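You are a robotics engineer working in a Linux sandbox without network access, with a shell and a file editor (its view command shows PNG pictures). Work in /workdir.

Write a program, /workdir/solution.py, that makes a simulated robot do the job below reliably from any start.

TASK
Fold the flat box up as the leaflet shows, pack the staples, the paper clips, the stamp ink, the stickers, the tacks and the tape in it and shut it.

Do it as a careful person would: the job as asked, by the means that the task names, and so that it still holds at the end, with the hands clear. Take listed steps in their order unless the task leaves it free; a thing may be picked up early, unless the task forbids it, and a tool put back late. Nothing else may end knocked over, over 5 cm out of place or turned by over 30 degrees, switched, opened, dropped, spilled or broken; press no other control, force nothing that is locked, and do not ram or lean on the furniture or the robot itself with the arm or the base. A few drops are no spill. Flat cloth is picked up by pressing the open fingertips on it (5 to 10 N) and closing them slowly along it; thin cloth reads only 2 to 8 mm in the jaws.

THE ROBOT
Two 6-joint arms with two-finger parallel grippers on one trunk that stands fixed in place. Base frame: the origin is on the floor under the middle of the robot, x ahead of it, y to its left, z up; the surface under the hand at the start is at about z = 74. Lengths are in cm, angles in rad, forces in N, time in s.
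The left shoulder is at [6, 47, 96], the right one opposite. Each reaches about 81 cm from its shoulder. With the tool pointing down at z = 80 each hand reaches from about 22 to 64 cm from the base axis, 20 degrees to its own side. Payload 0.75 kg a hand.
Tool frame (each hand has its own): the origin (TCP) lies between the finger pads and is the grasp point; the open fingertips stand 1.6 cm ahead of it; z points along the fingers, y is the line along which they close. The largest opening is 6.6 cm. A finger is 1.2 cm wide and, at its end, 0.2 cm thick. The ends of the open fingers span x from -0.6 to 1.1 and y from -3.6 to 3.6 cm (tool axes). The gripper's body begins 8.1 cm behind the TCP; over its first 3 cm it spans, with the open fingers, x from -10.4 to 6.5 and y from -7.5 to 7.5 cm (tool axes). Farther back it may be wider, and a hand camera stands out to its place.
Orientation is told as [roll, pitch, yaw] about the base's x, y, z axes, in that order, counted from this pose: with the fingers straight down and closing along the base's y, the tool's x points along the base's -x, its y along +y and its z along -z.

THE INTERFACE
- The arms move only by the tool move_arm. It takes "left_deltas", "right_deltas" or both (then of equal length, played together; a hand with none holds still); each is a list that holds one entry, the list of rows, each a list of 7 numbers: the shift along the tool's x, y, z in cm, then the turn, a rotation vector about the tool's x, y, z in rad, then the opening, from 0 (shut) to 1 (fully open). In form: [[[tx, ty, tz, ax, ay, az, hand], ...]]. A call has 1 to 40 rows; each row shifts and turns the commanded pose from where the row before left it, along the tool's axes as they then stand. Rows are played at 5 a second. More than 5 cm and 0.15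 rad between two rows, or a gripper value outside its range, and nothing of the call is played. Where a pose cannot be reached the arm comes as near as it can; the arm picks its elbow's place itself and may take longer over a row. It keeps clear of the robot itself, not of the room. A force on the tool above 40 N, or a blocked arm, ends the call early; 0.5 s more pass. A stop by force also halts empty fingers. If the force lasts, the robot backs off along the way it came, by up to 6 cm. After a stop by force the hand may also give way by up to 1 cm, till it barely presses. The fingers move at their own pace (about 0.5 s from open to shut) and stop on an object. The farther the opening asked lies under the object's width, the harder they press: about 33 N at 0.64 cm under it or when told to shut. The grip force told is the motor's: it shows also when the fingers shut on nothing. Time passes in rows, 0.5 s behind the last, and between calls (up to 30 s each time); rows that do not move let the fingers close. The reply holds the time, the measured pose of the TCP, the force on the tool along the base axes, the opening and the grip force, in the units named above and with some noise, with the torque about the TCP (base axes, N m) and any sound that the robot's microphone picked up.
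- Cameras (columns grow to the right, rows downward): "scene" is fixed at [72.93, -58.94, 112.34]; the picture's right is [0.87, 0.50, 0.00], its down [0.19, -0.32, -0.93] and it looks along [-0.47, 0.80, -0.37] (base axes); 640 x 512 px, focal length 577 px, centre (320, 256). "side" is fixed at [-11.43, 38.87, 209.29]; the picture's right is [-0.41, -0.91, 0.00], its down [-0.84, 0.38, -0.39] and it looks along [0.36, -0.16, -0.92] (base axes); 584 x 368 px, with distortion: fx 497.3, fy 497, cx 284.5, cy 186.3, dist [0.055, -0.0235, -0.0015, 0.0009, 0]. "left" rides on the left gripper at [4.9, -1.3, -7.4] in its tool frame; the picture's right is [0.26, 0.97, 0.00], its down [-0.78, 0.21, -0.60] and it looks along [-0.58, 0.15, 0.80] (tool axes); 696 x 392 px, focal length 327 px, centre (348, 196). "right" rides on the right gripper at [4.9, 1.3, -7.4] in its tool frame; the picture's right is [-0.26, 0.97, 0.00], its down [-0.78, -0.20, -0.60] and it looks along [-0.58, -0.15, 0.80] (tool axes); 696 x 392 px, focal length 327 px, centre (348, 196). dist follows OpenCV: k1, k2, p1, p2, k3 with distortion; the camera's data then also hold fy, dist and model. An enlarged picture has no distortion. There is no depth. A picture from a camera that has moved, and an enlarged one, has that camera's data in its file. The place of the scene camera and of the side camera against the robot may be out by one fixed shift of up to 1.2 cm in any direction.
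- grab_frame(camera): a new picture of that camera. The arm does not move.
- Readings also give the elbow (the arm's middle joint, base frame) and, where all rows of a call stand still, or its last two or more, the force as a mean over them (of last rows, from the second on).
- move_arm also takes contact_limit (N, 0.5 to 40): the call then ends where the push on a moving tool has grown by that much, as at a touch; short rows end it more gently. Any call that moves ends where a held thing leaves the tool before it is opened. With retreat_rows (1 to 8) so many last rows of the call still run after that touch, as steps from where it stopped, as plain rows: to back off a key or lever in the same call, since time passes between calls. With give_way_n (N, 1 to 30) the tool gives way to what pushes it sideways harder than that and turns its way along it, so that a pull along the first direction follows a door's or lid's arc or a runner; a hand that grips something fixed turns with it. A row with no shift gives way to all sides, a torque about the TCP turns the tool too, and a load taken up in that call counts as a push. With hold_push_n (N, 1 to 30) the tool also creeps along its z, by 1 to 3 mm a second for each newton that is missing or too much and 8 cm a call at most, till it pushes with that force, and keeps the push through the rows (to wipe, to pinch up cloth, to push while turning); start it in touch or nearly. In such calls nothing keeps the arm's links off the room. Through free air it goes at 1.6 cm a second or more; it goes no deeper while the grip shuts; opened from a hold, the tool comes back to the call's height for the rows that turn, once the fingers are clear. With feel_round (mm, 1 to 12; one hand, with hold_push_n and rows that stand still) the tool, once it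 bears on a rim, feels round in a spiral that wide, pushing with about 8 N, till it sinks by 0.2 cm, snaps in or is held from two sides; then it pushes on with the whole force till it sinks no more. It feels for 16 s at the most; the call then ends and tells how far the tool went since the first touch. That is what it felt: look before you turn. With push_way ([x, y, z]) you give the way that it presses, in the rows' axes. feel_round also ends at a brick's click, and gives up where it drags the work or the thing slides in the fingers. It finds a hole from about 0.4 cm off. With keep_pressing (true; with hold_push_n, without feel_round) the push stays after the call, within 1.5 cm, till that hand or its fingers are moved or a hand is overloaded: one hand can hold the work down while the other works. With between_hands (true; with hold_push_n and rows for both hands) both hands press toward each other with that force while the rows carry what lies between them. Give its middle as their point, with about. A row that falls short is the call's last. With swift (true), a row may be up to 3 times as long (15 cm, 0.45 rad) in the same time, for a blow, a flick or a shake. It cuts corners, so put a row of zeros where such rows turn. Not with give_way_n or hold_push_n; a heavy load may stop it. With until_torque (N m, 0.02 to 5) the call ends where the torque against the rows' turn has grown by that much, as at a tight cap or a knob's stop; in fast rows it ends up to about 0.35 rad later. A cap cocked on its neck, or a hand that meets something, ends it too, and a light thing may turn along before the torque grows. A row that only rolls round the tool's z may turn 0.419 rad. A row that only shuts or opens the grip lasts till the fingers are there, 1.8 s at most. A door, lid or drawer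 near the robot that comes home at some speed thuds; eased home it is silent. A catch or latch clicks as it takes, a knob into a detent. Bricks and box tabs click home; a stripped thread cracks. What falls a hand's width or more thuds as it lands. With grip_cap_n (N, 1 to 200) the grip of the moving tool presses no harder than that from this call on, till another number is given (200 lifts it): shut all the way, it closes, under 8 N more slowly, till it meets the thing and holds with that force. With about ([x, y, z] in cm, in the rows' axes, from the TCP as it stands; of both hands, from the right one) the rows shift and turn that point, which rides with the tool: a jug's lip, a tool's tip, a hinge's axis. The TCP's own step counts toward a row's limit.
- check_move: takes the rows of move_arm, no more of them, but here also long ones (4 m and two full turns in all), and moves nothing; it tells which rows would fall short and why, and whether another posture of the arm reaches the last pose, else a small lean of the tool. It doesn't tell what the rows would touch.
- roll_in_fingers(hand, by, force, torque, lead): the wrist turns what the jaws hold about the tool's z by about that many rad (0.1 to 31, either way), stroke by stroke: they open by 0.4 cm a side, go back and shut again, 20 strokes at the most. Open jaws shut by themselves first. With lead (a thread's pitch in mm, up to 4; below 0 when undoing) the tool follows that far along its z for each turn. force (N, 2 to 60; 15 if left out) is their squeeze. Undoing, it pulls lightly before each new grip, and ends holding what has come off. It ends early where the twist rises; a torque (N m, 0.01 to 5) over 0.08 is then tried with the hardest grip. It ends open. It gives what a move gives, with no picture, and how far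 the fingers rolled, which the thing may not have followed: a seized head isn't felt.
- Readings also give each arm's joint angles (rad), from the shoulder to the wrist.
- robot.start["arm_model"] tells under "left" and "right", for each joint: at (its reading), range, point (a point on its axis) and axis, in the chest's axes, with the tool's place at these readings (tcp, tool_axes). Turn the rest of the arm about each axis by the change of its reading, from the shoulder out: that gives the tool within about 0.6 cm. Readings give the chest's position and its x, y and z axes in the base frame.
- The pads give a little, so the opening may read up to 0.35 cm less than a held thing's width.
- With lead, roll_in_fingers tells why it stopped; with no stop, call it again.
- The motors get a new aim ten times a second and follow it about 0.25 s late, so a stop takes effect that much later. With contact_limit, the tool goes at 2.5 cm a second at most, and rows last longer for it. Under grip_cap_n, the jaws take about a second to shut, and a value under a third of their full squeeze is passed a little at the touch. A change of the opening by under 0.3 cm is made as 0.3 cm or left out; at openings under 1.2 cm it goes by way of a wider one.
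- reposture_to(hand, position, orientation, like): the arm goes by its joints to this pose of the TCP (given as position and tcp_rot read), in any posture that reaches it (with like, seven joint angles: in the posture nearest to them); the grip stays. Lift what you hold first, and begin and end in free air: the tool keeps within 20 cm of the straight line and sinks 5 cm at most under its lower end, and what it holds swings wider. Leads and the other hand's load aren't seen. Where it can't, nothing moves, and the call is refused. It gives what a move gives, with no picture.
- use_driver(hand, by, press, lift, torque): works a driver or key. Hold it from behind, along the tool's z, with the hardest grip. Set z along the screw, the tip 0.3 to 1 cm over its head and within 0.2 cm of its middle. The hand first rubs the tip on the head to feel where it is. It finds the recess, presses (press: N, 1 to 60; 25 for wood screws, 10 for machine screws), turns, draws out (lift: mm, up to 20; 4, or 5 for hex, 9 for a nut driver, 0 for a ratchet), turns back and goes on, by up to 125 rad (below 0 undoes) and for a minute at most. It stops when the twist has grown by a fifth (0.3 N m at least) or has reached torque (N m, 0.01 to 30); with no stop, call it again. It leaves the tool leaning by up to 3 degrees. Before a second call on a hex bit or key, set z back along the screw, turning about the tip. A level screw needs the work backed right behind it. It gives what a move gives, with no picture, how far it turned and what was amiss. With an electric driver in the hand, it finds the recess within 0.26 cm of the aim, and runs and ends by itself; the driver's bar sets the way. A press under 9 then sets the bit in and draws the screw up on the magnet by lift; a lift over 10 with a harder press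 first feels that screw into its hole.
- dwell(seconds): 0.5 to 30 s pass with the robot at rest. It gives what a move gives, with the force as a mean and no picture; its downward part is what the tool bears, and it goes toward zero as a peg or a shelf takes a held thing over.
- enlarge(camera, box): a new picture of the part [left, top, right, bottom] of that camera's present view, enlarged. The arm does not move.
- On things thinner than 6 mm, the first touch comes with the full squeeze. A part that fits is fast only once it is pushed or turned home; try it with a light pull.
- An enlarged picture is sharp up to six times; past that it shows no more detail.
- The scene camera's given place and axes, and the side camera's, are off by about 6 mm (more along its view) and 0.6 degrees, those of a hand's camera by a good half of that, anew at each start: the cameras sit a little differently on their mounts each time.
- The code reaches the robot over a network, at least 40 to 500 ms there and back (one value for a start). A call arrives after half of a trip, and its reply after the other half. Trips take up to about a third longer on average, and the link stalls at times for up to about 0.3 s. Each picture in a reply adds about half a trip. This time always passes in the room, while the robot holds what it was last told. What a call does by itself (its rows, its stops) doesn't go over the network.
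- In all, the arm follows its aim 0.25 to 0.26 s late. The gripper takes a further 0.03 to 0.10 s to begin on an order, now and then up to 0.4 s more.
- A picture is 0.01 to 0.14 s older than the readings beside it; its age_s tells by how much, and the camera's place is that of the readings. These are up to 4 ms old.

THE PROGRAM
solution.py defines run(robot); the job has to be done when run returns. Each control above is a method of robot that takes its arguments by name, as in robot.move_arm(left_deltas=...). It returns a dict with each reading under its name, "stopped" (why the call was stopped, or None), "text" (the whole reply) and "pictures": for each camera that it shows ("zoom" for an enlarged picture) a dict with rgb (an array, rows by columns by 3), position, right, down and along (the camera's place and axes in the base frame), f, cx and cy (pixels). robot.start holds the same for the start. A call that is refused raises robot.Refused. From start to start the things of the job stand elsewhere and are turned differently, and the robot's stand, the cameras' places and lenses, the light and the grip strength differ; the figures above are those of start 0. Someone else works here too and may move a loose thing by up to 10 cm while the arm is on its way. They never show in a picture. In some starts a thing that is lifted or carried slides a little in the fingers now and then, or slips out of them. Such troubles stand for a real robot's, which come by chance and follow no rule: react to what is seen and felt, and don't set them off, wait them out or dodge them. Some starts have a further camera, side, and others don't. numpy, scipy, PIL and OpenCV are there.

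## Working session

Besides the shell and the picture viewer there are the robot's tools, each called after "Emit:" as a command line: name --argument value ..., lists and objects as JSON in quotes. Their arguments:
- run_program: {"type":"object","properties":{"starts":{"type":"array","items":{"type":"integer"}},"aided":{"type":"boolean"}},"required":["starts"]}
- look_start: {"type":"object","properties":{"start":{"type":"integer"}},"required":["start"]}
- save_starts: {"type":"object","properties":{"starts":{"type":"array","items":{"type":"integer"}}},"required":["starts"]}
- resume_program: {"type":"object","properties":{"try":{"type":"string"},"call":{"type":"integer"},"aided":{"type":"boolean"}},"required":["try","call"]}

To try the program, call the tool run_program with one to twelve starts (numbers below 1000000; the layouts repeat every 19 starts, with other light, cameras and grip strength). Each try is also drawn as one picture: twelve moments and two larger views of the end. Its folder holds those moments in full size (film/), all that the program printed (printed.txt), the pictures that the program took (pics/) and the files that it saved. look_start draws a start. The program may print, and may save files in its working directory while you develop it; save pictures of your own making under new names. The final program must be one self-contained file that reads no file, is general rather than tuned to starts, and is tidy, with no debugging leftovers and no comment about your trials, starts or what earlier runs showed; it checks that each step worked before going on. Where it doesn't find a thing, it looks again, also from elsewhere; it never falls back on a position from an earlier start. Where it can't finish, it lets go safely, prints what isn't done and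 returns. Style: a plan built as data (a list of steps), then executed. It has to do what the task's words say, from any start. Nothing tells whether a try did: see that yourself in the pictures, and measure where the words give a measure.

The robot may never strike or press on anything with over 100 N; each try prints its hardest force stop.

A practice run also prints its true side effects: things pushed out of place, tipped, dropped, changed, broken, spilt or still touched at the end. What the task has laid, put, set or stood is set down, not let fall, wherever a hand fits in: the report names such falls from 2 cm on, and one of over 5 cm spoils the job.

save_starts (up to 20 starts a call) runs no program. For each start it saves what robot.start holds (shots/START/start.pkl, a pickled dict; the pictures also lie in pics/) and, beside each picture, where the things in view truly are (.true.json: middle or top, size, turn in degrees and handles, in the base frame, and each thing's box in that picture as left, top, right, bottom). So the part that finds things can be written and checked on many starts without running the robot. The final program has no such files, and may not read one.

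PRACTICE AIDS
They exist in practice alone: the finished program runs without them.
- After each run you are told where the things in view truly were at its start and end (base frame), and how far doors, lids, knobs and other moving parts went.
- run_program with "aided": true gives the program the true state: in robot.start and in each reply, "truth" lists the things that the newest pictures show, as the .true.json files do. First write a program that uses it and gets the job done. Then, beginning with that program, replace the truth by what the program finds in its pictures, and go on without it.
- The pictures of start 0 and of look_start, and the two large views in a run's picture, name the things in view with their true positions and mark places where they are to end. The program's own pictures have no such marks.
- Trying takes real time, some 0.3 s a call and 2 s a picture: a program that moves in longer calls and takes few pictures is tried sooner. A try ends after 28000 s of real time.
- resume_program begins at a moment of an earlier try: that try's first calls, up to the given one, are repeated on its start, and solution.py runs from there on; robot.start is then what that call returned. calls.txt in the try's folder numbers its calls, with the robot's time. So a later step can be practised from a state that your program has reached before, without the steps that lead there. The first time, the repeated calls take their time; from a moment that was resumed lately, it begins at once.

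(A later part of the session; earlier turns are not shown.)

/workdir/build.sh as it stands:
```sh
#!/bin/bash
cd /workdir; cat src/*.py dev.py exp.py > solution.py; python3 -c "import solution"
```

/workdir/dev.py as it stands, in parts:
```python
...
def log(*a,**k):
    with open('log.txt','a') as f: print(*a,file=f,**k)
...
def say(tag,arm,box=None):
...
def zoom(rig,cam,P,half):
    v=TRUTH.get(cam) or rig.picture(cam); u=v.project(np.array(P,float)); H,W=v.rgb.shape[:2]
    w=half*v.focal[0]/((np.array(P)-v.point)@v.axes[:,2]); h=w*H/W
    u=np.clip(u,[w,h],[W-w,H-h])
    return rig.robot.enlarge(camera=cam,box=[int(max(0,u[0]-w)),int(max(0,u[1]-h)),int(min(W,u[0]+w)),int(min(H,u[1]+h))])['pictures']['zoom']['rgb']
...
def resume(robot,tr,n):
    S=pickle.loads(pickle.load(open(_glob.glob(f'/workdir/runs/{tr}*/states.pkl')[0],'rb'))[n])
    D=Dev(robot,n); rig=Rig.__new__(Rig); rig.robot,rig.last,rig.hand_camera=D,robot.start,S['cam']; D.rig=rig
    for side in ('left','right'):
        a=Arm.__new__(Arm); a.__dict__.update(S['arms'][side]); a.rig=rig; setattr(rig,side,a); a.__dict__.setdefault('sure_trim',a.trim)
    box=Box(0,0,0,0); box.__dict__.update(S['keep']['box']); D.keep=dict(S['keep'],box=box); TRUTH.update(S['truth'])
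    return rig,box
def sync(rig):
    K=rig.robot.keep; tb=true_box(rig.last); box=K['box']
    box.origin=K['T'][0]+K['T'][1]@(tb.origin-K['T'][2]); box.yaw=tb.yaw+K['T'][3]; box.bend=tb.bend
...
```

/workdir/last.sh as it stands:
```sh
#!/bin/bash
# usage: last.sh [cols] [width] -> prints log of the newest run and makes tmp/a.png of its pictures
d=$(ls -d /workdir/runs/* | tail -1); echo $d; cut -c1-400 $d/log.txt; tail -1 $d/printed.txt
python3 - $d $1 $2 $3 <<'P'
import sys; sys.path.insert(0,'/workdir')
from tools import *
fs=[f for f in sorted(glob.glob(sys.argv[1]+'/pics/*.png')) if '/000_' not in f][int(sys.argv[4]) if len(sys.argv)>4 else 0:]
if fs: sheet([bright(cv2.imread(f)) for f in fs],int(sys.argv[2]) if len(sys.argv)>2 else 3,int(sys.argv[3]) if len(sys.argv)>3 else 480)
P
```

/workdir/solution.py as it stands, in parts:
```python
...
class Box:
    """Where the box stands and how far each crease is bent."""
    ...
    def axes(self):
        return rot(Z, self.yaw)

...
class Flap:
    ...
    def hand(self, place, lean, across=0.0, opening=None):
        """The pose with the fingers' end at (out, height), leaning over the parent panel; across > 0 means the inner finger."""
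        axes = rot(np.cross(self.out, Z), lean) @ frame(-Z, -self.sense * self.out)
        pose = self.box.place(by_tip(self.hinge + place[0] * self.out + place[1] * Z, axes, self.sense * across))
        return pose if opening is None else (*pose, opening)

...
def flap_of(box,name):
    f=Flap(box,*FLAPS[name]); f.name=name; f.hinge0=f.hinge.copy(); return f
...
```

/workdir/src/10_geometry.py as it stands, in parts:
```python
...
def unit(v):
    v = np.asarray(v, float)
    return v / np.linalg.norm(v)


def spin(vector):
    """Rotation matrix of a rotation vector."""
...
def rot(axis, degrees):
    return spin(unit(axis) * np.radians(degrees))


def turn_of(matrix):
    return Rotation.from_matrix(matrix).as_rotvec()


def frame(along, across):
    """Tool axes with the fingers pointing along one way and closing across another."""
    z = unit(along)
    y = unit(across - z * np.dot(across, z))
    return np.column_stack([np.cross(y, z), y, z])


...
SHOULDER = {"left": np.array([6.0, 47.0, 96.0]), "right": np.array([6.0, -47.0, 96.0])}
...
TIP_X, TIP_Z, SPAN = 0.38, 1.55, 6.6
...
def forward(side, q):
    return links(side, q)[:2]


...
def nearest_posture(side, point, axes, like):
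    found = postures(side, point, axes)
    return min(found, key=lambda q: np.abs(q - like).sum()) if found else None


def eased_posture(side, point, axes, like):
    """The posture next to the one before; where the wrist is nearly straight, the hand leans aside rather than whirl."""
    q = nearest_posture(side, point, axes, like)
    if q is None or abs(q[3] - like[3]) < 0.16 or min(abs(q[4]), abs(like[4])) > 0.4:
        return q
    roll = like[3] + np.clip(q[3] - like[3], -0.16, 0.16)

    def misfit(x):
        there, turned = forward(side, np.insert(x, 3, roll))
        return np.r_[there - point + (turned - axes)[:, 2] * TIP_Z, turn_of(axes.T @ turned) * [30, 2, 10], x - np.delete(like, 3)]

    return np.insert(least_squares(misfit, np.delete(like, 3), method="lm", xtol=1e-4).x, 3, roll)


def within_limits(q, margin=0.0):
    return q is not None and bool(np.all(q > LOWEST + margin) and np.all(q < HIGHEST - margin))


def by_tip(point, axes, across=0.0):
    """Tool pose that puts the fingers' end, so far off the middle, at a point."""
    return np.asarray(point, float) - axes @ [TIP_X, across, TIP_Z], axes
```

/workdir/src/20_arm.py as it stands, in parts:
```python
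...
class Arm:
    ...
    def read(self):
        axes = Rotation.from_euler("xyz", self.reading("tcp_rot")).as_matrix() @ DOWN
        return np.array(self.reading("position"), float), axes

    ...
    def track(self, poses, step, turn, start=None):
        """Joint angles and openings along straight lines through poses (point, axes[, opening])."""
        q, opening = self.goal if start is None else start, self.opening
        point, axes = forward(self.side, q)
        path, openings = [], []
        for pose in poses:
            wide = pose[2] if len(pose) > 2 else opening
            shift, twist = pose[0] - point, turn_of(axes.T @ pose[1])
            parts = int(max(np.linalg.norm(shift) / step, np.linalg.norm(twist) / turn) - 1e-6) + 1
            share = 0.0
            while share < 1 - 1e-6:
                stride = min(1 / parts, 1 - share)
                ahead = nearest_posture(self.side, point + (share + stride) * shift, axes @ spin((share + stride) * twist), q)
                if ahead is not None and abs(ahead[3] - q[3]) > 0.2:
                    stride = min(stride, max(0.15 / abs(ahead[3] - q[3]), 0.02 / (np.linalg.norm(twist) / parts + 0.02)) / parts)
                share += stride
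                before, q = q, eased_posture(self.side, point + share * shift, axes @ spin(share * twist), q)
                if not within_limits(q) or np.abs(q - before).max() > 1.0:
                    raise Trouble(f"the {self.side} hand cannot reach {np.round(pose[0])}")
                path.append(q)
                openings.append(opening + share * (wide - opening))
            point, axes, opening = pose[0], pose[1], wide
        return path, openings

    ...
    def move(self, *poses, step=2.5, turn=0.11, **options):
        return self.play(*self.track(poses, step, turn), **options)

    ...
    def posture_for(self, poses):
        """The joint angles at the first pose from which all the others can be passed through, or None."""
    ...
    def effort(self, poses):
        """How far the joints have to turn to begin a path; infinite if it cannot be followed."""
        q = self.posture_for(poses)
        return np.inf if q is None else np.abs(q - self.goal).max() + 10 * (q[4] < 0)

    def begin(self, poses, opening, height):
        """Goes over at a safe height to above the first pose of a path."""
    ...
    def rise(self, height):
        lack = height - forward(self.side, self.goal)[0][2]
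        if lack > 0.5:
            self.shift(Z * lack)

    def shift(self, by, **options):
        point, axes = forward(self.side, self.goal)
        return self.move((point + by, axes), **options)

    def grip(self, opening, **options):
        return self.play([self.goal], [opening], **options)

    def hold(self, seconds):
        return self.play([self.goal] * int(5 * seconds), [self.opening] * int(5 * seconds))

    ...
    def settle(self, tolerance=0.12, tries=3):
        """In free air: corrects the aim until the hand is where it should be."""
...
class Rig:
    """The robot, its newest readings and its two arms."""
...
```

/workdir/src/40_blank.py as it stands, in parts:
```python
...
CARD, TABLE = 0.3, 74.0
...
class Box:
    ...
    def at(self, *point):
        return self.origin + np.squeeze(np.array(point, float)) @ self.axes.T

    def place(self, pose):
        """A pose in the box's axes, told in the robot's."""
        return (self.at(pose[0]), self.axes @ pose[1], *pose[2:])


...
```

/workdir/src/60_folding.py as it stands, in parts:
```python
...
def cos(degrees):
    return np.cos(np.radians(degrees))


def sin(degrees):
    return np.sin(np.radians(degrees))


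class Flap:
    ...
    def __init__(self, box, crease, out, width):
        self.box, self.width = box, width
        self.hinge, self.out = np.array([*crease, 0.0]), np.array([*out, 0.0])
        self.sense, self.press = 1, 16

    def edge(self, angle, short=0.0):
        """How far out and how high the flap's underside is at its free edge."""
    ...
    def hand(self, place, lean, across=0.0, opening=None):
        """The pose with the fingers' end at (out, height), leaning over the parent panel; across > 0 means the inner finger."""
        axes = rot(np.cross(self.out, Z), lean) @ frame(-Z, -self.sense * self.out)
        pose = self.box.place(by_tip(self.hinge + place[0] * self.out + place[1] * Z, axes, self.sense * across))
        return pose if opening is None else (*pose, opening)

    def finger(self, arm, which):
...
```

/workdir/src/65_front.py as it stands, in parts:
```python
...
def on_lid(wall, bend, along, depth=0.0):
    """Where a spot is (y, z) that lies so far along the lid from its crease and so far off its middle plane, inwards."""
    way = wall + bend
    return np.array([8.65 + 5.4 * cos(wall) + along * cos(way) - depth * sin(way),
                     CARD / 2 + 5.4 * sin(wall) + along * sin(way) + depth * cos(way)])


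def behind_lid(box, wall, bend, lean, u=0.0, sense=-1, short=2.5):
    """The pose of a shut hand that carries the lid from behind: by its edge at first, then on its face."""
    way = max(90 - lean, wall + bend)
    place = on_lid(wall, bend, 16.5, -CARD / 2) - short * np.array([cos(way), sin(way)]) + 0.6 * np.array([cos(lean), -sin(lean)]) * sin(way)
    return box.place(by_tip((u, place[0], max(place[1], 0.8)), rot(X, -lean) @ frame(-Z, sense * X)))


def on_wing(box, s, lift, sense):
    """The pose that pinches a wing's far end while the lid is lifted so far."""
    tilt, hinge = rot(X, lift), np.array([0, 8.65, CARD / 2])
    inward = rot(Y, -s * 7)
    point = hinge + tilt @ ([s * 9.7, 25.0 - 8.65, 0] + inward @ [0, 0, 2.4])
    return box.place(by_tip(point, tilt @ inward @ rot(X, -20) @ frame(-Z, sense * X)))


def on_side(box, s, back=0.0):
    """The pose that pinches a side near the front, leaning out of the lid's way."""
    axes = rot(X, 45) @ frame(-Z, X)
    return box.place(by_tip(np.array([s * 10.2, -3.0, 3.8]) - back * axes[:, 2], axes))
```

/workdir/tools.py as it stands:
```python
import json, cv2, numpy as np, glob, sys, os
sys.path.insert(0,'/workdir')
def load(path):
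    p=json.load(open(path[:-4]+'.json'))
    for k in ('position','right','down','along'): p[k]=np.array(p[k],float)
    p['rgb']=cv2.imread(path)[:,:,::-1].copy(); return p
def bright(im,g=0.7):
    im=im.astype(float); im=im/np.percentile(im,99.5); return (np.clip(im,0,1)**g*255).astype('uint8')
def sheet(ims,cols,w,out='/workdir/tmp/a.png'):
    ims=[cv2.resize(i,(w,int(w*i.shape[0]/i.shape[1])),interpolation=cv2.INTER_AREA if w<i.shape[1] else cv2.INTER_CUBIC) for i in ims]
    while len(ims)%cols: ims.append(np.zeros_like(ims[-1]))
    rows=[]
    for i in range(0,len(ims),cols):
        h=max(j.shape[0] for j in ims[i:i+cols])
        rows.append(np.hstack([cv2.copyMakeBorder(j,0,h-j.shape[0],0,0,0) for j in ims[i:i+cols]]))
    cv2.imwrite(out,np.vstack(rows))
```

```bash
cd /workdir; python3 - <<'E'
p='src/10_geometry.py'; s=open(p).read()
a=s.index('def eased_posture'); b=s.index('def within_limits')
s=s[:a]+'''def eased_posture(side, point, axes, like):
    """The posture next to the one before; where the wrist is nearly straight, the hand leans aside rather than whirl."""
    q = nearest_posture(side, point, axes, like)
    if q is None or abs(q[4]) > 0.35:
        return q

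    def misfit(x):
        there, turned = forward(side, x)
        return np.r_[there - point + (turned - axes)[:, 2] * TIP_Z, turn_of(axes.T @ turned) * [30, 1, 10]]

    x, free = like.copy(), np.eye(6)[[0, 1, 2, 4, 5]]
    for _ in range(3):
        now = misfit(x)
        slope = np.column_stack([(misfit(x + 1e-4 * way) - now) / 1e-4 for way in free])
        x -= np.linalg.lstsq(slope, now, rcond=1e-4)[0] @ free
    return x if np.linalg.norm(misfit(x)) < 0.14 else q


'''+s[b:]
open(p,'w').write(s)
p='src/20_arm.py'; s=open(p).read()
a=s.index("                stride = min(1 / parts, 1 - share)"); b=s.index("                if not within_limits(q) or np.abs(q - before)")
s=s[:a]+'''                before = q
                for stride in min(1 / parts, 1 - share) * np.array([1, 0.5, 0.25, 0.1]):
                    q = eased_posture(self.side, point + (share + stride) * shift, axes @ spin((share + stride) * twist), before)
                    if q is None or abs(q[3] - before[3]) < 0.22:
                        break
                share += stride
'''+s[b:]
s=s.replace("np.abs(q - before).max() > 1.0:","np.abs(q - before).max() > 1.2:")
open(p,'w').write(s)
E
cat > /workdir/tmp/dry.py <<'E'
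import sys; sys.path.insert(0,'/workdir')
from solution import *
import solution, pickle
class DryRobot:
    def __init__(s): s.start=pickle.load(open('/workdir/shots/11/start.pkl','rb'))
def dry_rig():
    rig=Rig(DryRobot()); rig.paths=[]
    return rig
if __name__=='__main__':
    rig=dry_rig(); L=rig.left
    import time
    for yaw in (-25,-15,-8,-4,0,4,8,15,25):
      for name in ('right lid wing','right side'):
        box=Box(38.8,21.9,74,yaw); f=flap_of(box,name); out=[]
        for sense in (1,-1):
            f.sense=sense; P=[f.hand((-2,0),l,2) for l in (0,25,50,15,50,0)]
            t=time.time(); q=L.posture_for(P)
            if q is None: out.append('none'); continue
            path=np.array(L.track(P,2.5,0.147,q)[0]); out.append(f"n={len(path)} q4 {path[:,3].min():.2f}..{path[:,3].max():.2f} q5 {path[:,4].min():.2f} q6 {path[:,5].min():.2f}..{path[:,5].max():.2f} j={np.abs(np.diff(path,axis=0)).max():.2f} {time.time()-t:.2f}s")
        print(yaw,name,*out,sep=' | ')
E
./build.sh; python3 tmp/dry.py
```

```text
-25 | right lid wing | n=65 q4 -0.00..2.42 q5 0.06 q6 -1.19..1.29 j=1.08 0.66s | none
-25 | right side | n=37 q4 -0.43..0.72 q5 -0.48 q6 1.04..2.19 j=0.92 0.17s | n=45 q4 -0.59..0.94 q5 -0.48 q6 -2.30..-0.76 j=1.15 0.22s
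-15 | right lid wing | n=33 q4 -0.46..0.24 q5 -0.55 q6 1.16..1.84 j=0.65 0.13s | n=32 q4 -0.42..0.16 q5 -0.55 q6 -1.88..-1.33 j=0.53 0.10s
-15 | right side | none | n=60 q4 -2.35..-0.00 q5 0.06 q6 -1.25..1.18 j=0.84 0.60s
-8 | right lid wing | n=31 q4 -0.19..0.07 q5 -0.61 q6 1.43..1.72 j=0.27 0.08s | n=23 q4 -0.15..0.05 q5 -0.61 q6 -1.67..-1.47 j=0.26 0.05s
-8 | right side | none | n=60 q4 -2.15..0.00 q5 0.13 q6 -1.15..1.08 j=0.60 0.35s
-4 | right lid wing | n=23 q4 -0.04..0.01 q5 -0.66 q6 1.54..1.60 j=0.27 0.05s | n=23 q4 -0.00..0.01 q5 -0.66 q6 -1.58..-1.57 j=0.27 0.05s
-4 | right side | none | n=53 q4 -2.04..-0.00 q5 0.35 q6 -1.09..1.04 j=0.24 0.02s
0 | right lid wing | n=23 q4 -0.03..0.10 q5 -0.70 q6 1.50..1.65 j=0.27 0.06s | n=23 q4 -0.05..0.14 q5 -0.70 q6 -1.67..-1.46 j=0.27 0.07s
0 | right side | none | n=49 q4 -1.93..0.00 q5 0.39 q6 -1.04..1.00 j=0.23 0.03s
4 | right lid wing | n=27 q4 -0.08..0.25 q5 -0.75 q6 1.42..1.75 j=0.33 0.08s | n=27 q4 -0.09..0.30 q5 -0.75 q6 -1.75..-1.36 j=0.39 0.07s
4 | right side | none | n=44 q4 -1.83..-0.00 q5 0.43 q6 -0.98..0.96 j=0.25 0.01s
8 | right lid wing | n=30 q4 -0.10..0.39 q5 -0.79 q6 1.35..1.84 j=0.49 0.09s | n=28 q4 -0.15..0.44 q5 -0.79 q6 -1.82..-1.24 j=0.58 0.08s
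8 | right side | none | n=39 q4 -1.74..-0.00 q5 0.47 q6 -0.92..0.94 j=0.23 0.01s
15 | right lid wing | none | none
15 | right side | none | n=39 q4 -1.59..-0.00 q5 0.53 q6 -0.82..0.90 j=0.25 0.01sTraceback (most recent call last):
  File "/workdir/tmp/dry.py", line 19, in <module>
    path=np.array(L.track(P,2.5,0.147,q)[0]); out.append(f"n={len(path)} q4 {path[:,3].min():.2f}..{path[:,3].max():.2f} q5 {path[:,4].min():.2f} q6 {path[:,5].min():.2f}..{path[:,5].max():.2f} j={np.abs(np.diff(path,axis=0)).max():.2f} {time.time()-t:.2f}s")
                  ~~~~~~~^^^^^^^^^^^^^^^
  File "/workdir/solution.py", line 214, in track
    raise Trouble(f"the {self.side} hand cannot reach {np.round(pose[0])}")
solution.Trouble: the left hand cannot reach [38. 46. 76.]
```

```bash
cd /workdir; python3 - <<'E'
p='src/10_geometry.py'; s=open(p).read()
s=s.replace("if q is None or abs(q[4]) > 0.35:","if q is None or abs(q[4]) > 0.2:").replace("< 0.14 else q","< 0.04 else q")
open(p,'w').write(s)
p='src/60_folding.py'; s=open(p).read()
s=s.replace("""        axes = rot(np.cross(self.out, Z), lean) @ frame(-Z, -self.sense * self.out)
        pose = self.box.place(by_tip(self.hinge + place[0] * self.out + place[1] * Z, axes, self.sense * across))
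        return pose if opening is None else (*pose, opening)
""","""        axes = self.box.axes @ rot(np.cross(self.out, Z), lean) @ frame(-Z, -self.sense * self.out)
        point = self.box.at(self.hinge + place[0] * self.out + place[1] * Z)
        way = unit((by_tip(point, axes, self.sense * across)[0] - SHOULDER["left"]) * [1, 1, 0])
        if self.in_line:
            aside = -np.degrees(np.arctan(np.cross(way, Z) @ axes[:, 2] / (np.cross(way, Z) @ axes[:, 0])))
            axes, point = axes @ rot(Y, aside), point + Z * 0.5 * abs(sin(aside))
        pose = by_tip(point, axes, self.sense * across)
        return pose if opening is None else (*pose, opening)
""")
s=s.replace("""        self.sense, self.press = 1, 16
""","""        self.sense, self.press = 1, 16
        self.in_line = unit((box.at(self.hinge) - SHOULDER["left"]) * [1, 1, 0]) @ box.axes @ self.out > cos(22)
""")
open(p,'w').write(s)
E
sed -i 's/for yaw in (-25,-15,-8,-4,0,4,8,15,25)/for yaw in (-30,-22,-15,-8,0,8,15,25)/; s/path=np.array(L.track(P,2.5,0.147,q)\[0\]); /path=np.array(L.track(P,2.5,0.147,q)[0]); out.append(f.in_line); /' tmp/dry.py; ./build.sh; python3 tmp/dry.py
```

```text
-30 | right lid wing | True | n=26 q4 -0.01..0.06 q5 -0.46 q6 1.23..1.34 j=0.22 0.03s | True | n=26 q4 -0.01..0.03 q5 -0.46 q6 -1.90..-1.79 j=0.22 0.03s
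-30 | right side | True | n=23 q4 -0.01..0.00 q5 -0.47 q6 1.64..1.67 j=0.25 0.03s | True | n=23 q4 -0.01..0.00 q5 -0.47 q6 -1.50..-1.46 j=0.25 0.03s
-22 | right lid wing | True | n=26 q4 -0.01..0.02 q5 -0.50 q6 1.33..1.40 j=0.22 0.03s | True | n=26 q4 -0.01..0.02 q5 -0.50 q6 -1.80..-1.73 j=0.22 0.03s
-22 | right side | True | n=26 q4 -0.02..0.01 q5 -0.49 q6 1.71..1.78 j=0.22 0.03s | True | n=26 q4 -0.02..0.01 q5 -0.49 q6 -1.42..-1.35 j=0.22 0.03s
-15 | right lid wing | True | n=24 q4 -0.01..0.03 q5 -0.55 q6 1.41..1.46 j=0.26 0.03s | True | n=23 q4 -0.01..0.02 q5 -0.55 q6 -1.71..-1.67 j=0.26 0.03s
-15 | right side | True | n=26 q4 -0.03..0.01 q5 -0.52 q6 1.78..1.88 j=0.22 0.03s | True | n=26 q4 -0.03..0.01 q5 -0.52 q6 -1.35..-1.25 j=0.22 0.03s
-8 | right lid wing | True | n=23 q4 -0.00..0.01 q5 -0.61 q6 1.50..1.52 j=0.26 0.03s | True | n=23 q4 -0.00..0.00 q5 -0.62 q6 -1.62..-1.61 j=0.26 0.03s
-8 | right side | none | False | n=55 q4 -2.15..0.00 q5 0.31 q6 -1.15..1.08 j=0.23 0.01s
0 | right lid wing | True | n=23 q4 -0.00..0.00 q5 -0.70 q6 1.60..1.61 j=0.27 0.03s | True | n=23 q4 -0.01..0.00 q5 -0.70 q6 -1.53..-1.51 j=0.27 0.03s
0 | right side | none | False | n=49 q4 -1.93..0.00 q5 0.39 q6 -1.04..1.00 j=0.23 0.01s
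8 | right lid wing | True | n=24 q4 -0.02..0.01 q5 -0.81 q6 1.68..1.73 j=0.29 0.03s | True | n=26 q4 -0.02..0.01 q5 -0.81 q6 -1.45..-1.40 j=0.24 0.03s
8 | right side | none | False | n=39 q4 -1.74..-0.00 q5 0.47 q6 -0.92..0.94 j=0.23 0.01s
15 | right lid wing | True | n=26 q4 -0.03..0.02 q5 -0.94 q6 1.75..1.84 j=0.26 0.03s | True | n=26 q4 -0.03..0.02 q5 -0.94 q6 -1.38..-1.28 j=0.26 0.03s
15 | right side | none | False | n=39 q4 -1.59..-0.00 q5 0.53 q6 -0.82..0.90 j=0.25 0.01s
25 | right lid wing | none | False | n=57 q4 -2.30..0.00 q5 0.15 q6 -1.12..1.62 j=0.28 0.04s
25 | right side | none | False | n=37 q4 -1.41..-0.00 q5 0.61 q6 -0.67..0.86 j=0.24 0.01s
```

Emit:
resume_program --try "076_start11" --call 315 --aided true

```text
start 11: the program crashed; ended at 968 s after 186 calls; force stops 0; side effects: none; picture: runs/083_start11/film.png
truly, at the start (base frame, cm): flat box middle [42.7, 23.6, 74.1], turned -3.0 degrees; staples middle [33.3, -20.1, 75.3], turned -22.0 degrees; flat box inside top [42.7, 23.8, 74.3], turned -3.0 degrees; paper clips middle [41.3, -23.9, 75.4], turned -29.0 degrees; stamp ink middle [36.6, -13.1, 75.7], turned -23.0 degrees; stickers middle [44.6, -16.8, 75.3], turned -27.0 degrees; tacks middle [39.9, -6.0, 75.4], turned -20.0 degrees; tape middle [47.9, -9.7, 75.3], turned -28.0 degrees; grey goods tray middle [40.6, -14.9, 74.6], turned -25.0 degrees; flat box left front ear middle [29.3, 13.0, 74.1], turned to -0.0 degrees (shut 90.0, open 0.0); flat box inner wall middle [41.8, 6.4, 74.1], turned to -0.0 degrees (shut 90.0, open 0.0); flat box wall top middle [41.9, 9.3, 74.1], turned to -0.0 degrees (shut 90.0, open 0.0); flat box front wall middle [42.1, 12.3, 74.1], turned to -0.0 degrees (shut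 90.0, open 0.0); flat box left side middle [29.9, 24.3, 74.1], turned to 0.0 degrees (shut 90.0, open 0.0); flat box right front ear middle [54.9, 11.7, 74.1], turned to -0.0 degrees (shut 90.0, open 0.0); flat box left back ear middle [30.5, 35.5, 74.1], turned to 0.0 degrees (shut 90.0, open 0.0)
truly, at the end (base frame, cm): flat box middle [38.4, 17.7, 74.1], turned -7.0 degrees; staples middle [43.5, 14.1, 75.2], turned -7.0 degrees; flat box inside top [38.4, 17.9, 74.3], turned -7.0 degrees; paper clips middle [33.0, 15.9, 75.3], turned -7.0 degrees; stamp ink middle [39.1, 21.0, 75.6], turned -8.0 degrees; stickers middle [44.4, 19.8, 75.2], turned -8.0 degrees; tacks middle [36.3, -13.5, 75.4], turned -21.0 degrees; tape middle [47.9, -9.7, 75.3], turned -28.0 degrees; flat box right side middle [48.5, 16.4, 76.8], turned to 89.1 degrees (shut 90.0, open 0.0); flat box right back ear middle [46.7, 25.4, 76.8], turned to 83.9 degrees (shut 90.0, open 0.0); flat box wall top middle [37.3, 9.4, 79.5], turned to 79.6 degrees (shut 90.0, open 0.0); flat box inner wall middle [37.4, 9.8, 77.0], turned to 99.5 degrees (shut 90.0, open 0.0); flat box front wall middle [37.3, 9.1, 76.8], turned to 89.6 degrees (shut 90.0, open 0.0); flat box back wall middle [39.8, 29.0, 74.2], turned to 0.0 degrees (shut 90.0, open 0.0); flat box left back ear middle [32.2, 27.1, 76.8], turned to 84.8 degrees (shut 90.0, open 0.0); flat box left side middle [28.3, 19.0, 76.8], turned to 89.2 degrees (shut 90.0, open 0.0)
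truly, parts that move: flat box left front ear turns from 90 (shut) to 0 (open) degrees: -0 at the start, -0 to -0 on the way, -0 at the end; flat box inner wall turns from 90 (shut) to 0 (open) degrees: -0 at the start, -0 to 99.5 on the way, 99.5 at the end; flat box wall top turns from 90 (shut) to 0 (open) degrees: -0 at the start, -0 to 79.6 on the way, 79.6 at the end; flat box front wall turns from 90 (shut) to 0 (open) degrees: -0 at the start, -0 to 89.6 on the way, 89.6 at the end; flat box left side turns from 90 (shut) to 0 (open) degrees: 0 at the start, 0 to 89.2 on the way, 89.2 at the end; flat box right front ear turns from 90 (shut) to 0 (open) degrees: -0 at the start, -0 to -0 on the way, -0 at the end; flat box left back ear turns from 90 (shut) to 0 (open) degrees: 0 at the start, 0 to 84.9 on the way, 84.8 at the end; flat box left lid wing turns from 90 (shut) to 0 (open) degrees: 95.5 at the start, 95.4 to 95.5 on the way, 95.4 at the end
Traceback (most recent call last):
  File "solution.py", line 987, in run
    take(L,P,yaw+t,l,size[1]); say('took',L); put(L,there,box.yaw+y2,l,size[1],box.origin[2]+11); say('put',L,box)
    ~~~~^^^^^^^^^^^^^^^^^^^^^
  File "solution.py", line 826, in take
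    arm.begin([grasp(place, yaw, lean, 6), grasp(place, yaw, lean)], min(width + 2.4, SPAN), place[2] + 9)
    ~~~~~~~~~^^^^^^^^^^^^^^^^^^^^^^^^^^^^^^^^^^^^^^^^^^^^^^^^^^^^^^^^^^^^^^^^^^^^^^^^^^^^^^^^^^^^^^^^^^^^^
  File "solution.py", line 261, in begin
    raise Trouble(f"the {self.side} hand cannot work at {np.round(poses[0][0])}")
<run_path>.Trouble: the left hand cannot work at [ 35. -13.  83.]
```

```bash
cd /workdir; ./last.sh 2 560 1 | cut -c1-330
```

```text
/workdir/runs/083_start11
| press in=-4.5,0.46 o=6.59 t=-2 F=20 g=2 a=62 h=0.1 | over 164 in=-4.6,0.47 o=1.81 t=19 F=19 g=0 a=164 h=-0.1 | held in=-4.5,0.53 o=1.81 t=19 F=22 g=0 a=164 h=-0.1 | back in=-4.9,0.49 o=5.03 t=9 F=15 g=0 a=97 h=-0.3
#327 == right lid wing t=692 l tip=[12.18 22.72  7.02] miss=[ 0.2 -0.3  0. ] F=[-3  1  1] o=6.59/0 box=38.8,21.8,-6,0 RW=97 RBE=84 LW=95 RS=89
| press in=-0.9,0.46 o=5.77 t=-2 F=24 g=1 a=0 h=0.0 | shut in=-0.8,0.46 o=5.25 t=-3 F=24 g=9 a=0 h=0.0 | tilt 57 in=-0.8,0.54 o=4.59 t=48 F=24 g=9 a=55 h=-0.2
| press in=-2.7,0.48 o=6.40 t=-2 F=23 g=0 a=28 h=-0.1 | shut in=-2.6,0.45 o=6.29 t=-2 F=25 g=6 a=28 h=0.0 | tilt 115 in=-2.2,0.64 o=2.77 t=47 F=9 g=0 a=115 h=0.1
#348 == lid flap t=741 l tip=[ 0.04 32.81  7.05] miss=[0.  0.1 0.1] F=[ 0  0 -2] o=6.59/0 box=38.4,17.7,-7,0 FLAP=64 LBE=85
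staples 1.8 0 0 0
#356 took t=754 r tip=[ 33.17 -20.3   76.87] miss=[-0.  -0.  -0.1] F=[-1  0 -2] o=2.70/19 box=38.4,17.7,-7,0 LS=89
#366 put t=766 r tip=[25.88  1.82 81.67] miss=[-0.1 -0.2  0.1] F=[ 0  0 -1] o=3.70/0 box=38.4,17.7,-7,0 WT=80 FW=90 IW=100
[-0.27 -0.35  0.  ] -0.0535063218228613
#375 took t=782 l tip=[25.49  1.82 76.39] miss=[-0.2  0.2 -0.2] F=[ 1  0 -2] o=2.70/19 box=38.4,17.7,-7,0 
#385 put t=796 l tip=[ 5.4  -3.15  9.51] miss=[-0.2 -0.2  0.1] F=[ 0 -1 -1] o=3.70/0 box=38.4,17.7,-7,0 
[-0.08 -0.02  0.  ] 0.2889523236101468
paper clips 1.8 0 0 0
#391 took t=805 r tip=[ 41.14 -23.89  76.79] miss=[-0.1  0.2 -0.2] F=[ 0  1 -2] o=3.51/18 box=38.4,17.7,-7,0 
#401 put t=819 r tip=[26.1   1.85 81.45] miss=[ 0.1 -0.1 -0.1] F=[-1 -1 -2] o=4.51/0 box=38.4,17.7,-7,0 
[ 0.13 -0.35  0.  ] -1.0535063218228613
#410 took t=833 l tip=[26.06  1.68 76.52] miss=[-0.1  0.  -0.1] F=[ 1 -1 -1] o=3.51/20 box=38.4,17.7,-7,0 
#420 put t=846 l tip=[-5.13 -2.51  9.47] miss=[ 0.3 -0.1  0. ] F=[ 0  0 -2] o=4.51/0 box=38.4,17.7,-7,0 
[0.27 0.03 0.  ] 0.32979889428305853
stamp ink 1.9 0 0 0
#425 took t=855 r tip=[ 36.27 -13.39  76.92] miss=[-0.2 -0.1 -0.1] F=[ 0  1 -1] o=2.52/20 box=38.4,17.7,-7,0 
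#432 put t=864 r tip=[25.88  1.89 81.57] miss=[-0.1 -0.1 -0. ] F=[ 0  0 -1] o=3.51/0 box=38.4,17.7,-7,0 
[ 0.03 -0.25  0.  ] -0.0535063218228613
#442 took t=880 l tip=[25.79  1.74 76.62] miss=[-0.2 -0.   0. ] F=[ 0  0 -1] o=2.52/19 box=38.4,17.7,-7,0 
#450 put t=891 l tip=[0.06 3.2  9.58] miss=[ 0.  -0.1  0.1] F=[ 0  0 -2] o=3.51/0 box=38.4,17.7,-7,0 
[0.27 0.06 0.  ] -0.6702011057169424
stickers 2.0 0 0 0
#458 took t=902 r tip=[ 44.57 -16.84  77.35] miss=[0.1 0.1 0.4] F=[ 1  0 -2] o=3.85/19 box=38.4,17.7,-7,0 
#466 put t=914 r tip=[25.94  2.07 81.56] miss=[-0.1  0.1 -0. ] F=[ 1 -1  0] o=4.85/0 box=38.4,17.7,-7,0 
[ 0.03 -0.05  0.  ] -0.0535063218228613
#474 took t=927 l tip=[26.1   2.08 76.64] miss=[0.1 0.1 0. ] F=[ 0 -1 -1] o=3.85/19 box=38.4,17.7,-7,0 
#483 put t=940 l tip=[6.   2.59 9.61] miss=[ 0.2 -0.   0.2] F=[ 0  0 -1] o=4.85/0 box=38.4,17.7,-7,0 
[-0.12  0.25  0.  ] -0.6702011057169424
tacks 2.1 0 0 0
#491 took t=952 r tip=[40.13 -5.69 77.22] miss=[0.3 0.5 0.2] F=[ 0  1 -1] o=0.00/0 box=38.4,17.7,-7,0 
#499 put t=963 r tip=[25.92  2.07 81.42] miss=[-0.1  0.1 -0.2] F=[ 0  0 -2] o=4.07/0 box=38.4,17.7,-7,0 
[ 10.21 -15.66   0.4 ] -21.053506321822862
<run_path>.Trouble: the left hand cannot work at [ 35. -13.  83.]
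```

```bash
cd /workdir; cat >> src/65_front.py <<'E'


def from_front(box, place, sense):
    """The pose of a shut hand that leans out of the lid's way, its end at (y, z)."""
    return (*box.place(by_tip((0, *place), rot(X, 48) @ frame(-Z, sense * Y))), 0)


def on_flap(lid, bend):
    """A spot (y, z) on the outside of the lid's flap."""
    way = 90 + lid + bend
    return on_lid(90, lid, 16.4) + 3.0 * np.array([cos(way), sin(way)]) + 0.3 * np.array([sin(way), -cos(way)])


def astride_lid(box, wall, bend, sense):
    """The pose of an open hand with one finger on the lid and the other behind the back wall."""
    lean, place = np.interp(wall + bend, (65, 140), (50, 35)), on_lid(wall, bend, 5.5, -CARD / 2)
    place[0] = max(place[0], 3.6)
    return (*box.place(by_tip((0, *place), rot(X, -lean) @ frame(-Z, sense * Y), -sense * SPAN / 2)), SPAN)
E
cat > exp.py <<'E'
def run(robot):
    rig,box=resume(robot,'083',483); L,R=rig.left,rig.right; sync(rig); log(box.origin,box.yaw,box.bend); z0=box.origin[2]
    s=1
    sense=min((1,-1),key=lambda k:L.effort([on_wing(box,s,a,k) for a in (0,30,70)]))
    path=[on_wing(box,s,a,sense) for a in range(0,71,10)]
    top=(path[0][0]-5*path[0][1][:,2],path[0][1])
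    L.begin([top,*path],3.5,z0+12); L.move(top,path[0]); L.grip(0); say('wing',L,box)
    L.move(*path); L.hold(4); say('held',L,box)
    L.move(*path[::-1][1:5]); L.grip(3.5); p,ax=path[3]; L.move((p-6*ax[:,2],ax)); say('== off',L,box); sync(rig)
    rs=min((1,-1),key=lambda k:R.effort([from_front(box,(-11,5),k),from_front(box,(-7,7),k)]))
    R.begin([from_front(box,(-11,5),rs)],0,z0+10); R.move(from_front(box,(-11,5),rs)); R.settle(); R.move(from_front(box,(-9.1,3.5),rs)); say('brace',R,box)
    u,sense=0,1
    first=behind_lid(box,8,0,40,u,sense); out=(first[0]+box.axes@[0,3.5,0.3],first[1])
    A=[behind_lid(box,*s,u,sense) for s in ((8,0,40),(18,2,40),(30,4,35),(46,8,25),(62,12,15),(78,16,10),(88,22,10),(90,32,10),(90,42,10),(90,52,10),(90,60,10))]
    L.begin([out,*A],0,z0+16); L.move(out)
    L.move(*A); say('A',L,box); zoom(rig,'scene',box.at(0,0,8),22); L.hold(3)
    L.move(*A[::-1][1:8]); L.shift(box.axes@[0,4,4]); say('== stands',L,box)
    zoom(rig,'scene',box.at(0,0,10),22)
    B=((45,20),(55,35),(70,42),(85,50),(90,58),(90,68))
    ls=min((1,-1),key=lambda k:L.effort([astride_lid(box,*b,k) for b in B]))
    first=astride_lid(box,45,20,ls); out=(first[0]+box.axes@[0,5,1],first[1])
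    L.begin([out,*[astride_lid(box,*b,ls) for b in B]],SPAN,z0+24); L.move(out); L.settle(); say('behind',L,box)
    L.move(*[astride_lid(box,*b,ls) for b in B]); say('== astride',L,box)
    zoom(rig,'scene',box.at(0,0,6),16)
    R.move(*[from_front(box,p,rs) for p in ((-12,5.5),(-12.5,10),on_flap(68,35))]); R.settle(); say('ready',R,box)
    for lid,b in ((68,60),(68,75),(69,90),(70,104),(74,104),(78,104)):
        R.move(from_front(box,on_flap(lid,b),rs),step=0.5); say(f'{lid} {b}',R,box)
    zoom(rig,'scene',box.at(0,0,6),16)
    L.move(astride_lid(box,90,81,ls),step=0.4); say('L',L,box)
    R.move(from_front(box,(-12,9),rs)); say('R off',R,box)
    L.move(astride_lid(box,90,93,ls),step=0.4); say('home',L,box); L.hold(3)
    L.move(astride_lid(box,90,50,ls)); L.rise(z0+15); say('== up',L,box); L.hold(8); say('== later',L,box)
    zoom(rig,'scene',box.at(0,0,4),16)
E
./build.sh
```

```text
(no output)
```

Emit:
resume_program --try "083_start11" --call 483 --aided true

```text
start 11: the program ran to its end; ended at 1041 s after 52 calls; force stops 0; side effects: none; picture: runs/084_start11/film.png
truly, at the start (base frame, cm): flat box middle [42.7, 23.6, 74.1], turned -3.0 degrees; staples middle [33.3, -20.1, 75.3], turned -22.0 degrees; flat box inside top [42.7, 23.8, 74.3], turned -3.0 degrees; paper clips middle [41.3, -23.9, 75.4], turned -29.0 degrees; stamp ink middle [36.6, -13.1, 75.7], turned -23.0 degrees; stickers middle [44.6, -16.8, 75.3], turned -27.0 degrees; tacks middle [39.9, -6.0, 75.4], turned -20.0 degrees; tape middle [47.9, -9.7, 75.3], turned -28.0 degrees; grey goods tray middle [40.6, -14.9, 74.6], turned -25.0 degrees; flat box left front ear middle [29.3, 13.0, 74.1], turned to -0.0 degrees (shut 90.0, open 0.0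); flat box inner wall middle [41.8, 6.4, 74.1], turned to -0.0 degrees (shut 90.0, open 0.0); flat box wall top middle [41.9, 9.3, 74.1], turned to -0.0 degrees (shut 90.0, open 0.0); flat box front wall middle [42.1, 12.3, 74.1], turned to -0.0 degrees (shut 90.0, open 0.0); flat box left side middle [29.9, 24.3, 74.1], turned to 0.0 degrees (shut 90.0, open 0.0); flat box right front ear middle [54.9, 11.7, 74.1], turned to -0.0 degrees (shut 90.0, open 0.0); flat box left back ear middle [30.5, 35.5, 74.1], turned to 0.0 degrees (shut 90.0, open 0.0)
truly, at the end (base frame, cm): flat box middle [38.2, 16.3, 74.2], turned -9.0 degrees; staples middle [43.2, 12.5, 75.2], turned -9.0 degrees; flat box inside top [38.2, 16.5, 74.3], turned -9.0 degrees; paper clips middle [32.7, 14.4, 75.3], turned -7.0 degrees; stamp ink middle [39.0, 19.5, 75.6], turned -9.0 degrees; stickers middle [44.3, 18.2, 75.2], turned -9.0 degrees; tacks middle [39.9, -6.0, 75.4], turned -20.0 degrees; tape middle [47.9, -9.7, 75.3], turned -28.0 degrees; flat box wall top middle [37.0, 8.1, 79.5], turned to 79.6 degrees (shut 90.0, open 0.0); flat box front wall middle [36.9, 7.8, 76.8], turned to 89.6 degrees (shut 90.0, open 0.0); flat box inner wall middle [37.0, 8.5, 77.0], turned to 99.5 degrees (shut 90.0, open 0.0); flat box right back ear middle [46.7, 23.8, 76.8], turned to 83.9 degrees (shut 90.0, open 0.0); flat box left back ear middle [32.3, 25.9, 76.8], turned to 84.7 degrees (shut 90.0, open 0.0); flat box back wall middle [39.9, 27.5, 74.1], turned to -0.0 degrees (shut 90.0, open 0.0); flat box lid middle [41.4, 37.4, 77.7], turned to 25.9 degrees (shut 90.0, open 0.0); flat box right side middle [48.3, 14.8, 76.8], turned to 89.1 degrees (shut 90.0, open 0.0)
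truly, parts that move: flat box left front ear turns from 90 (shut) to 0 (open) degrees: -0 at the start, -0 to -0 on the way, -0 at the end; flat box inner wall turns from 90 (shut) to 0 (open) degrees: -0 at the start, -0 to 99.5 on the way, 99.5 at the end; flat box wall top turns from 90 (shut) to 0 (open) degrees: -0 at the start, -0 to 79.6 on the way, 79.6 at the end; flat box front wall turns from 90 (shut) to 0 (open) degrees: -0 at the start, -0 to 89.6 on the way, 89.6 at the end; flat box left side turns from 90 (shut) to 0 (open) degrees: 0 at the start, 0 to 89.2 on the way, 89.2 at the end; flat box right front ear turns from 90 (shut) to 0 (open) degrees: -0 at the start, -0 to -0 on the way, -0 at the end; flat box left back ear turns from 90 (shut) to 0 (open) degrees: 0 at the start, 0 to 84.9 on the way, 84.7 at the end; flat box left lid wing turns from 90 (shut) to 0 (open) degrees: 95.5 at the start, 95.3 to 95.5 on the way, 95.3 at the end
```

```bash
cd /workdir; ./last.sh 3 480 1 | cut -c1-330
```

```text
/workdir/runs/084_start11
[38.34 17.54 74.14] -7.38330521610592 {'front wall': 89.6, 'wall top': 79.6, 'inner wall': 99.5, 'back wall': 0.0, 'lid': -0.0, 'lid flap': 63.7, 'left side': 89.2, 'left lid wing': 95.4, 'left front ear': 89.6, 'left back ear': 84.8, 'right side': 89.1, 'right lid wing': 97.2, 'right front ear': 87.1, 'right back ear': 83.9}
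#487 wing t=948 l tip=[ 9.62 25.1   2.64] miss=[0.2 0.1 0.1] F=[0 2 4] o=0.18/33 box=38.4,17.8,-8,0 RW=97 FLAP=64 RBE=84 LW=95 LBE=85
#489 held t=956 l tip=[ 9.67 11.75 16.23] miss=[ 0.2 -0.3 -0.1] F=[-1  2  1] o=0.18/33 box=37.8,14.3,-9,9 LID=45 BW=14 RS=89
#492 == off t=961 l tip=[ 8.88 20.59 16.39] miss=[ 0.1 -0.   0.1] F=[ 0  1 -1] o=3.48/0 box=38.3,17.0,-7,0 LID=14 BW=-0
#498 brace t=970 r tip=[ 0.5  -9.26  3.71] miss=[ 0.5 -0.2  0.2] F=[-2 -3  2] o=0.00/25 box=38.3,17.0,-7,0 FW=90 WT=80 IW=100 LS=89
#501 A t=984 l tip=[ 0.18 -2.93 12.7 ] miss=[0.2 0.2 0.1] F=[-2  3 -1] o=0.00/26 box=38.4,16.8,-8,0 
#506 == stands t=994 l tip=[ 0.22 25.96 18.74] miss=[ 0.2  0.3 -0.1] F=[ 0  0 -1] o=0.00/25 box=38.4,16.8,-8,0 LID=28
#513 behind t=1004 l tip=[ 0.05 22.    7.38] miss=[ 0.  -0.1  0. ] F=[ 0 -1  1] o=6.55/0 box=38.4,16.8,-8,0 LID=10 FLAP=61
#514 == astride t=1007 l tip=[-0.04  6.28  5.91] miss=[-0.  -0.   0.1] F=[-2  1  1] o=6.55/0 box=38.4,16.8,-8,0 
#518 ready t=1011 r tip=[ 0.11 -9.57 11.26] miss=[ 0.1 -0.  -0. ] F=[-1 -3  0] o=0.00/25 box=38.4,16.8,-8,0 
#519 68 60 t=1013 r tip=[ 0.11 -9.07  9.95] miss=[ 0.1  0.  -0.1] F=[-2 -3  1] o=0.00/25 box=38.4,16.8,-8,0 
#520 68 75 t=1014 r tip=[ 0.07 -8.49  9.36] miss=[ 0.1  0.1 -0.1] F=[-1 -2  2] o=0.00/24 box=38.4,16.8,-8,0 
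#521 69 90 t=1015 r tip=[ 0.18 -7.95  8.53] miss=[ 0.2  0.  -0.2] F=[-2 -2  2] o=0.00/24 box=38.4,16.8,-8,0 
#522 70 104 t=1016 r tip=[ 0.1  -7.41  8.01] miss=[ 0.1 -0.  -0.2] F=[-3 -3  1] o=0.00/25 box=38.4,16.8,-8,0 
#523 74 104 t=1018 r tip=[ 0.03 -7.37  6.92] miss=[ 0.   0.1 -0.2] F=[1 0 1] o=0.00/25 box=38.4,16.8,-8,0 
#524 78 104 t=1019 r tip=[ 0.03 -7.47  5.98] miss=[0.  0.1 0. ] F=[1 0 1] o=0.00/24 box=38.4,16.8,-8,0 
#527 L t=1022 l tip=[0.27 6.17 4.99] miss=[ 0.2 -0.2  0.3] F=[0 1 1] o=6.55/0 box=38.4,16.8,-8,0 
#528 R off t=1023 r tip=[  0.05 -11.76   8.97] miss=[ 0.1  0.2 -0. ] F=[ 2  3 -2] o=0.00/25 box=38.2,16.3,-9,0 
#529 home t=1024 l tip=[0.21 6.22 3.7 ] miss=[ 0.2 -0.1  0.2] F=[0 0 1] o=6.55/0 box=38.2,16.3,-9,0 
#532 == up t=1031 l tip=[-0.1   7.36 13.65] miss=[-0.1  0.1 -0.1] F=[ 0 -1 -1] o=6.55/0 box=38.2,16.3,-9,0 LID=26
#533 == later t=1040 l tip=[ 0.06  7.42 13.95] miss=[0.1 0.2 0.2] F=[-1  0 -1] o=6.55/0 box=38.2,16.3,-9,0 
```

View /workdir/tmp/a.png

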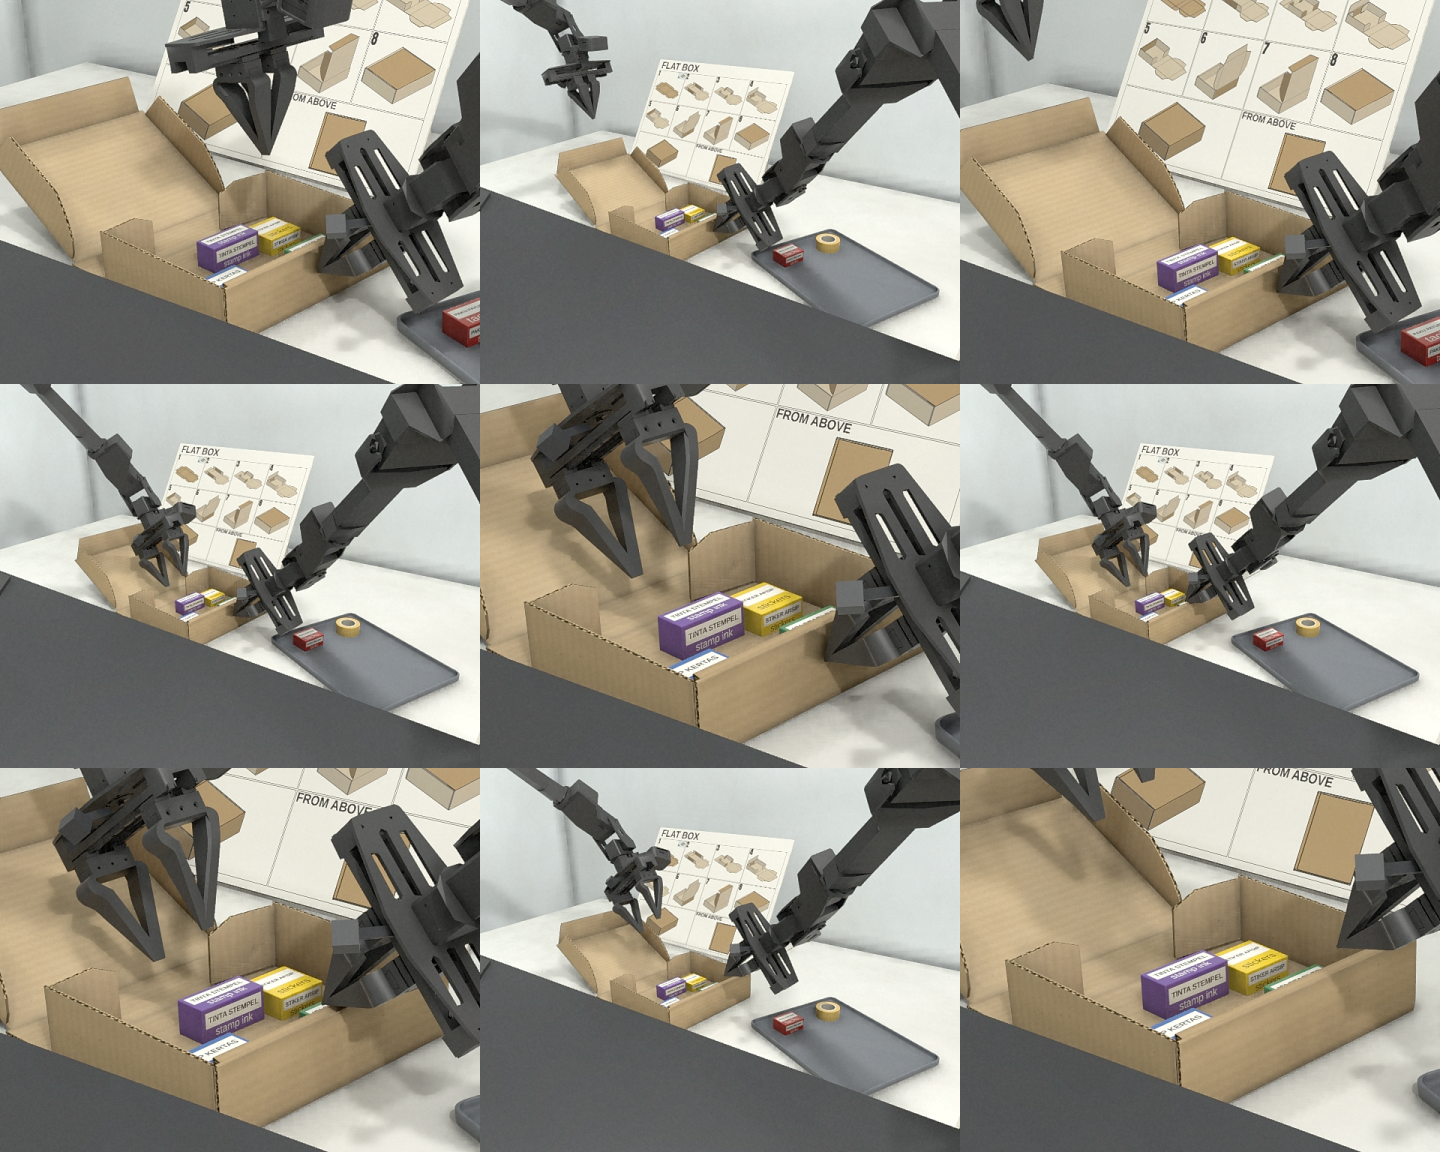

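```bash
cd /workdir; python3 - <<'E'
s=open('exp.py').read()
s=s.replace("    s=1\n","    R.begin([on_side(box,-1,7),on_side(box,-1)],3.5,z0+14); R.move(on_side(box,-1,7),on_side(box,-1)); R.grip(0); say('== held',R,box)\n    s=1\n")
a=s.index("    rs=min("); b=s.index("    u,sense=0,1")
brace=s[a:b]; s=s[:a]+s[b:]
s=s.replace("(88,22,10),(90,32,10),(90,42,10),(90,52,10),(90,60,10))","(88,22,10),(90,34,10))").replace("L.hold(3)\n    L.move(*A[::-1][1:8]); L.shift(box.axes@[0,4,4])","L.hold(4)\n    L.move(*A[::-1][1:5]); L.shift(box.axes@[0,4,4])")
s=s.replace("u,sense=0,1","u,sense=2,1")
s=s.replace("    B=((45,20)","    R.grip(3.5); R.move(on_side(box,-1,7)); say('== let go',R,box); sync(rig)\n"+brace+"    B=((45,20)")
s=s.replace("first=astride_lid(box,45,20,ls); out=(first[0]+box.axes@[0,5,1],first[1])","first=astride_lid(box,40,12,ls); out=(first[0]+box.axes@[0,9,0],first[1])")
s=s.replace("L.begin([out,*[astride_lid(box,*b,ls) for b in B]],SPAN,z0+24)","B=((40,12),*B); L.begin([out,*[astride_lid(box,*b,ls) for b in B]],SPAN,z0+24)")
open('exp.py','w').write(s)
E
./build.sh
```

```text
(no output)
```

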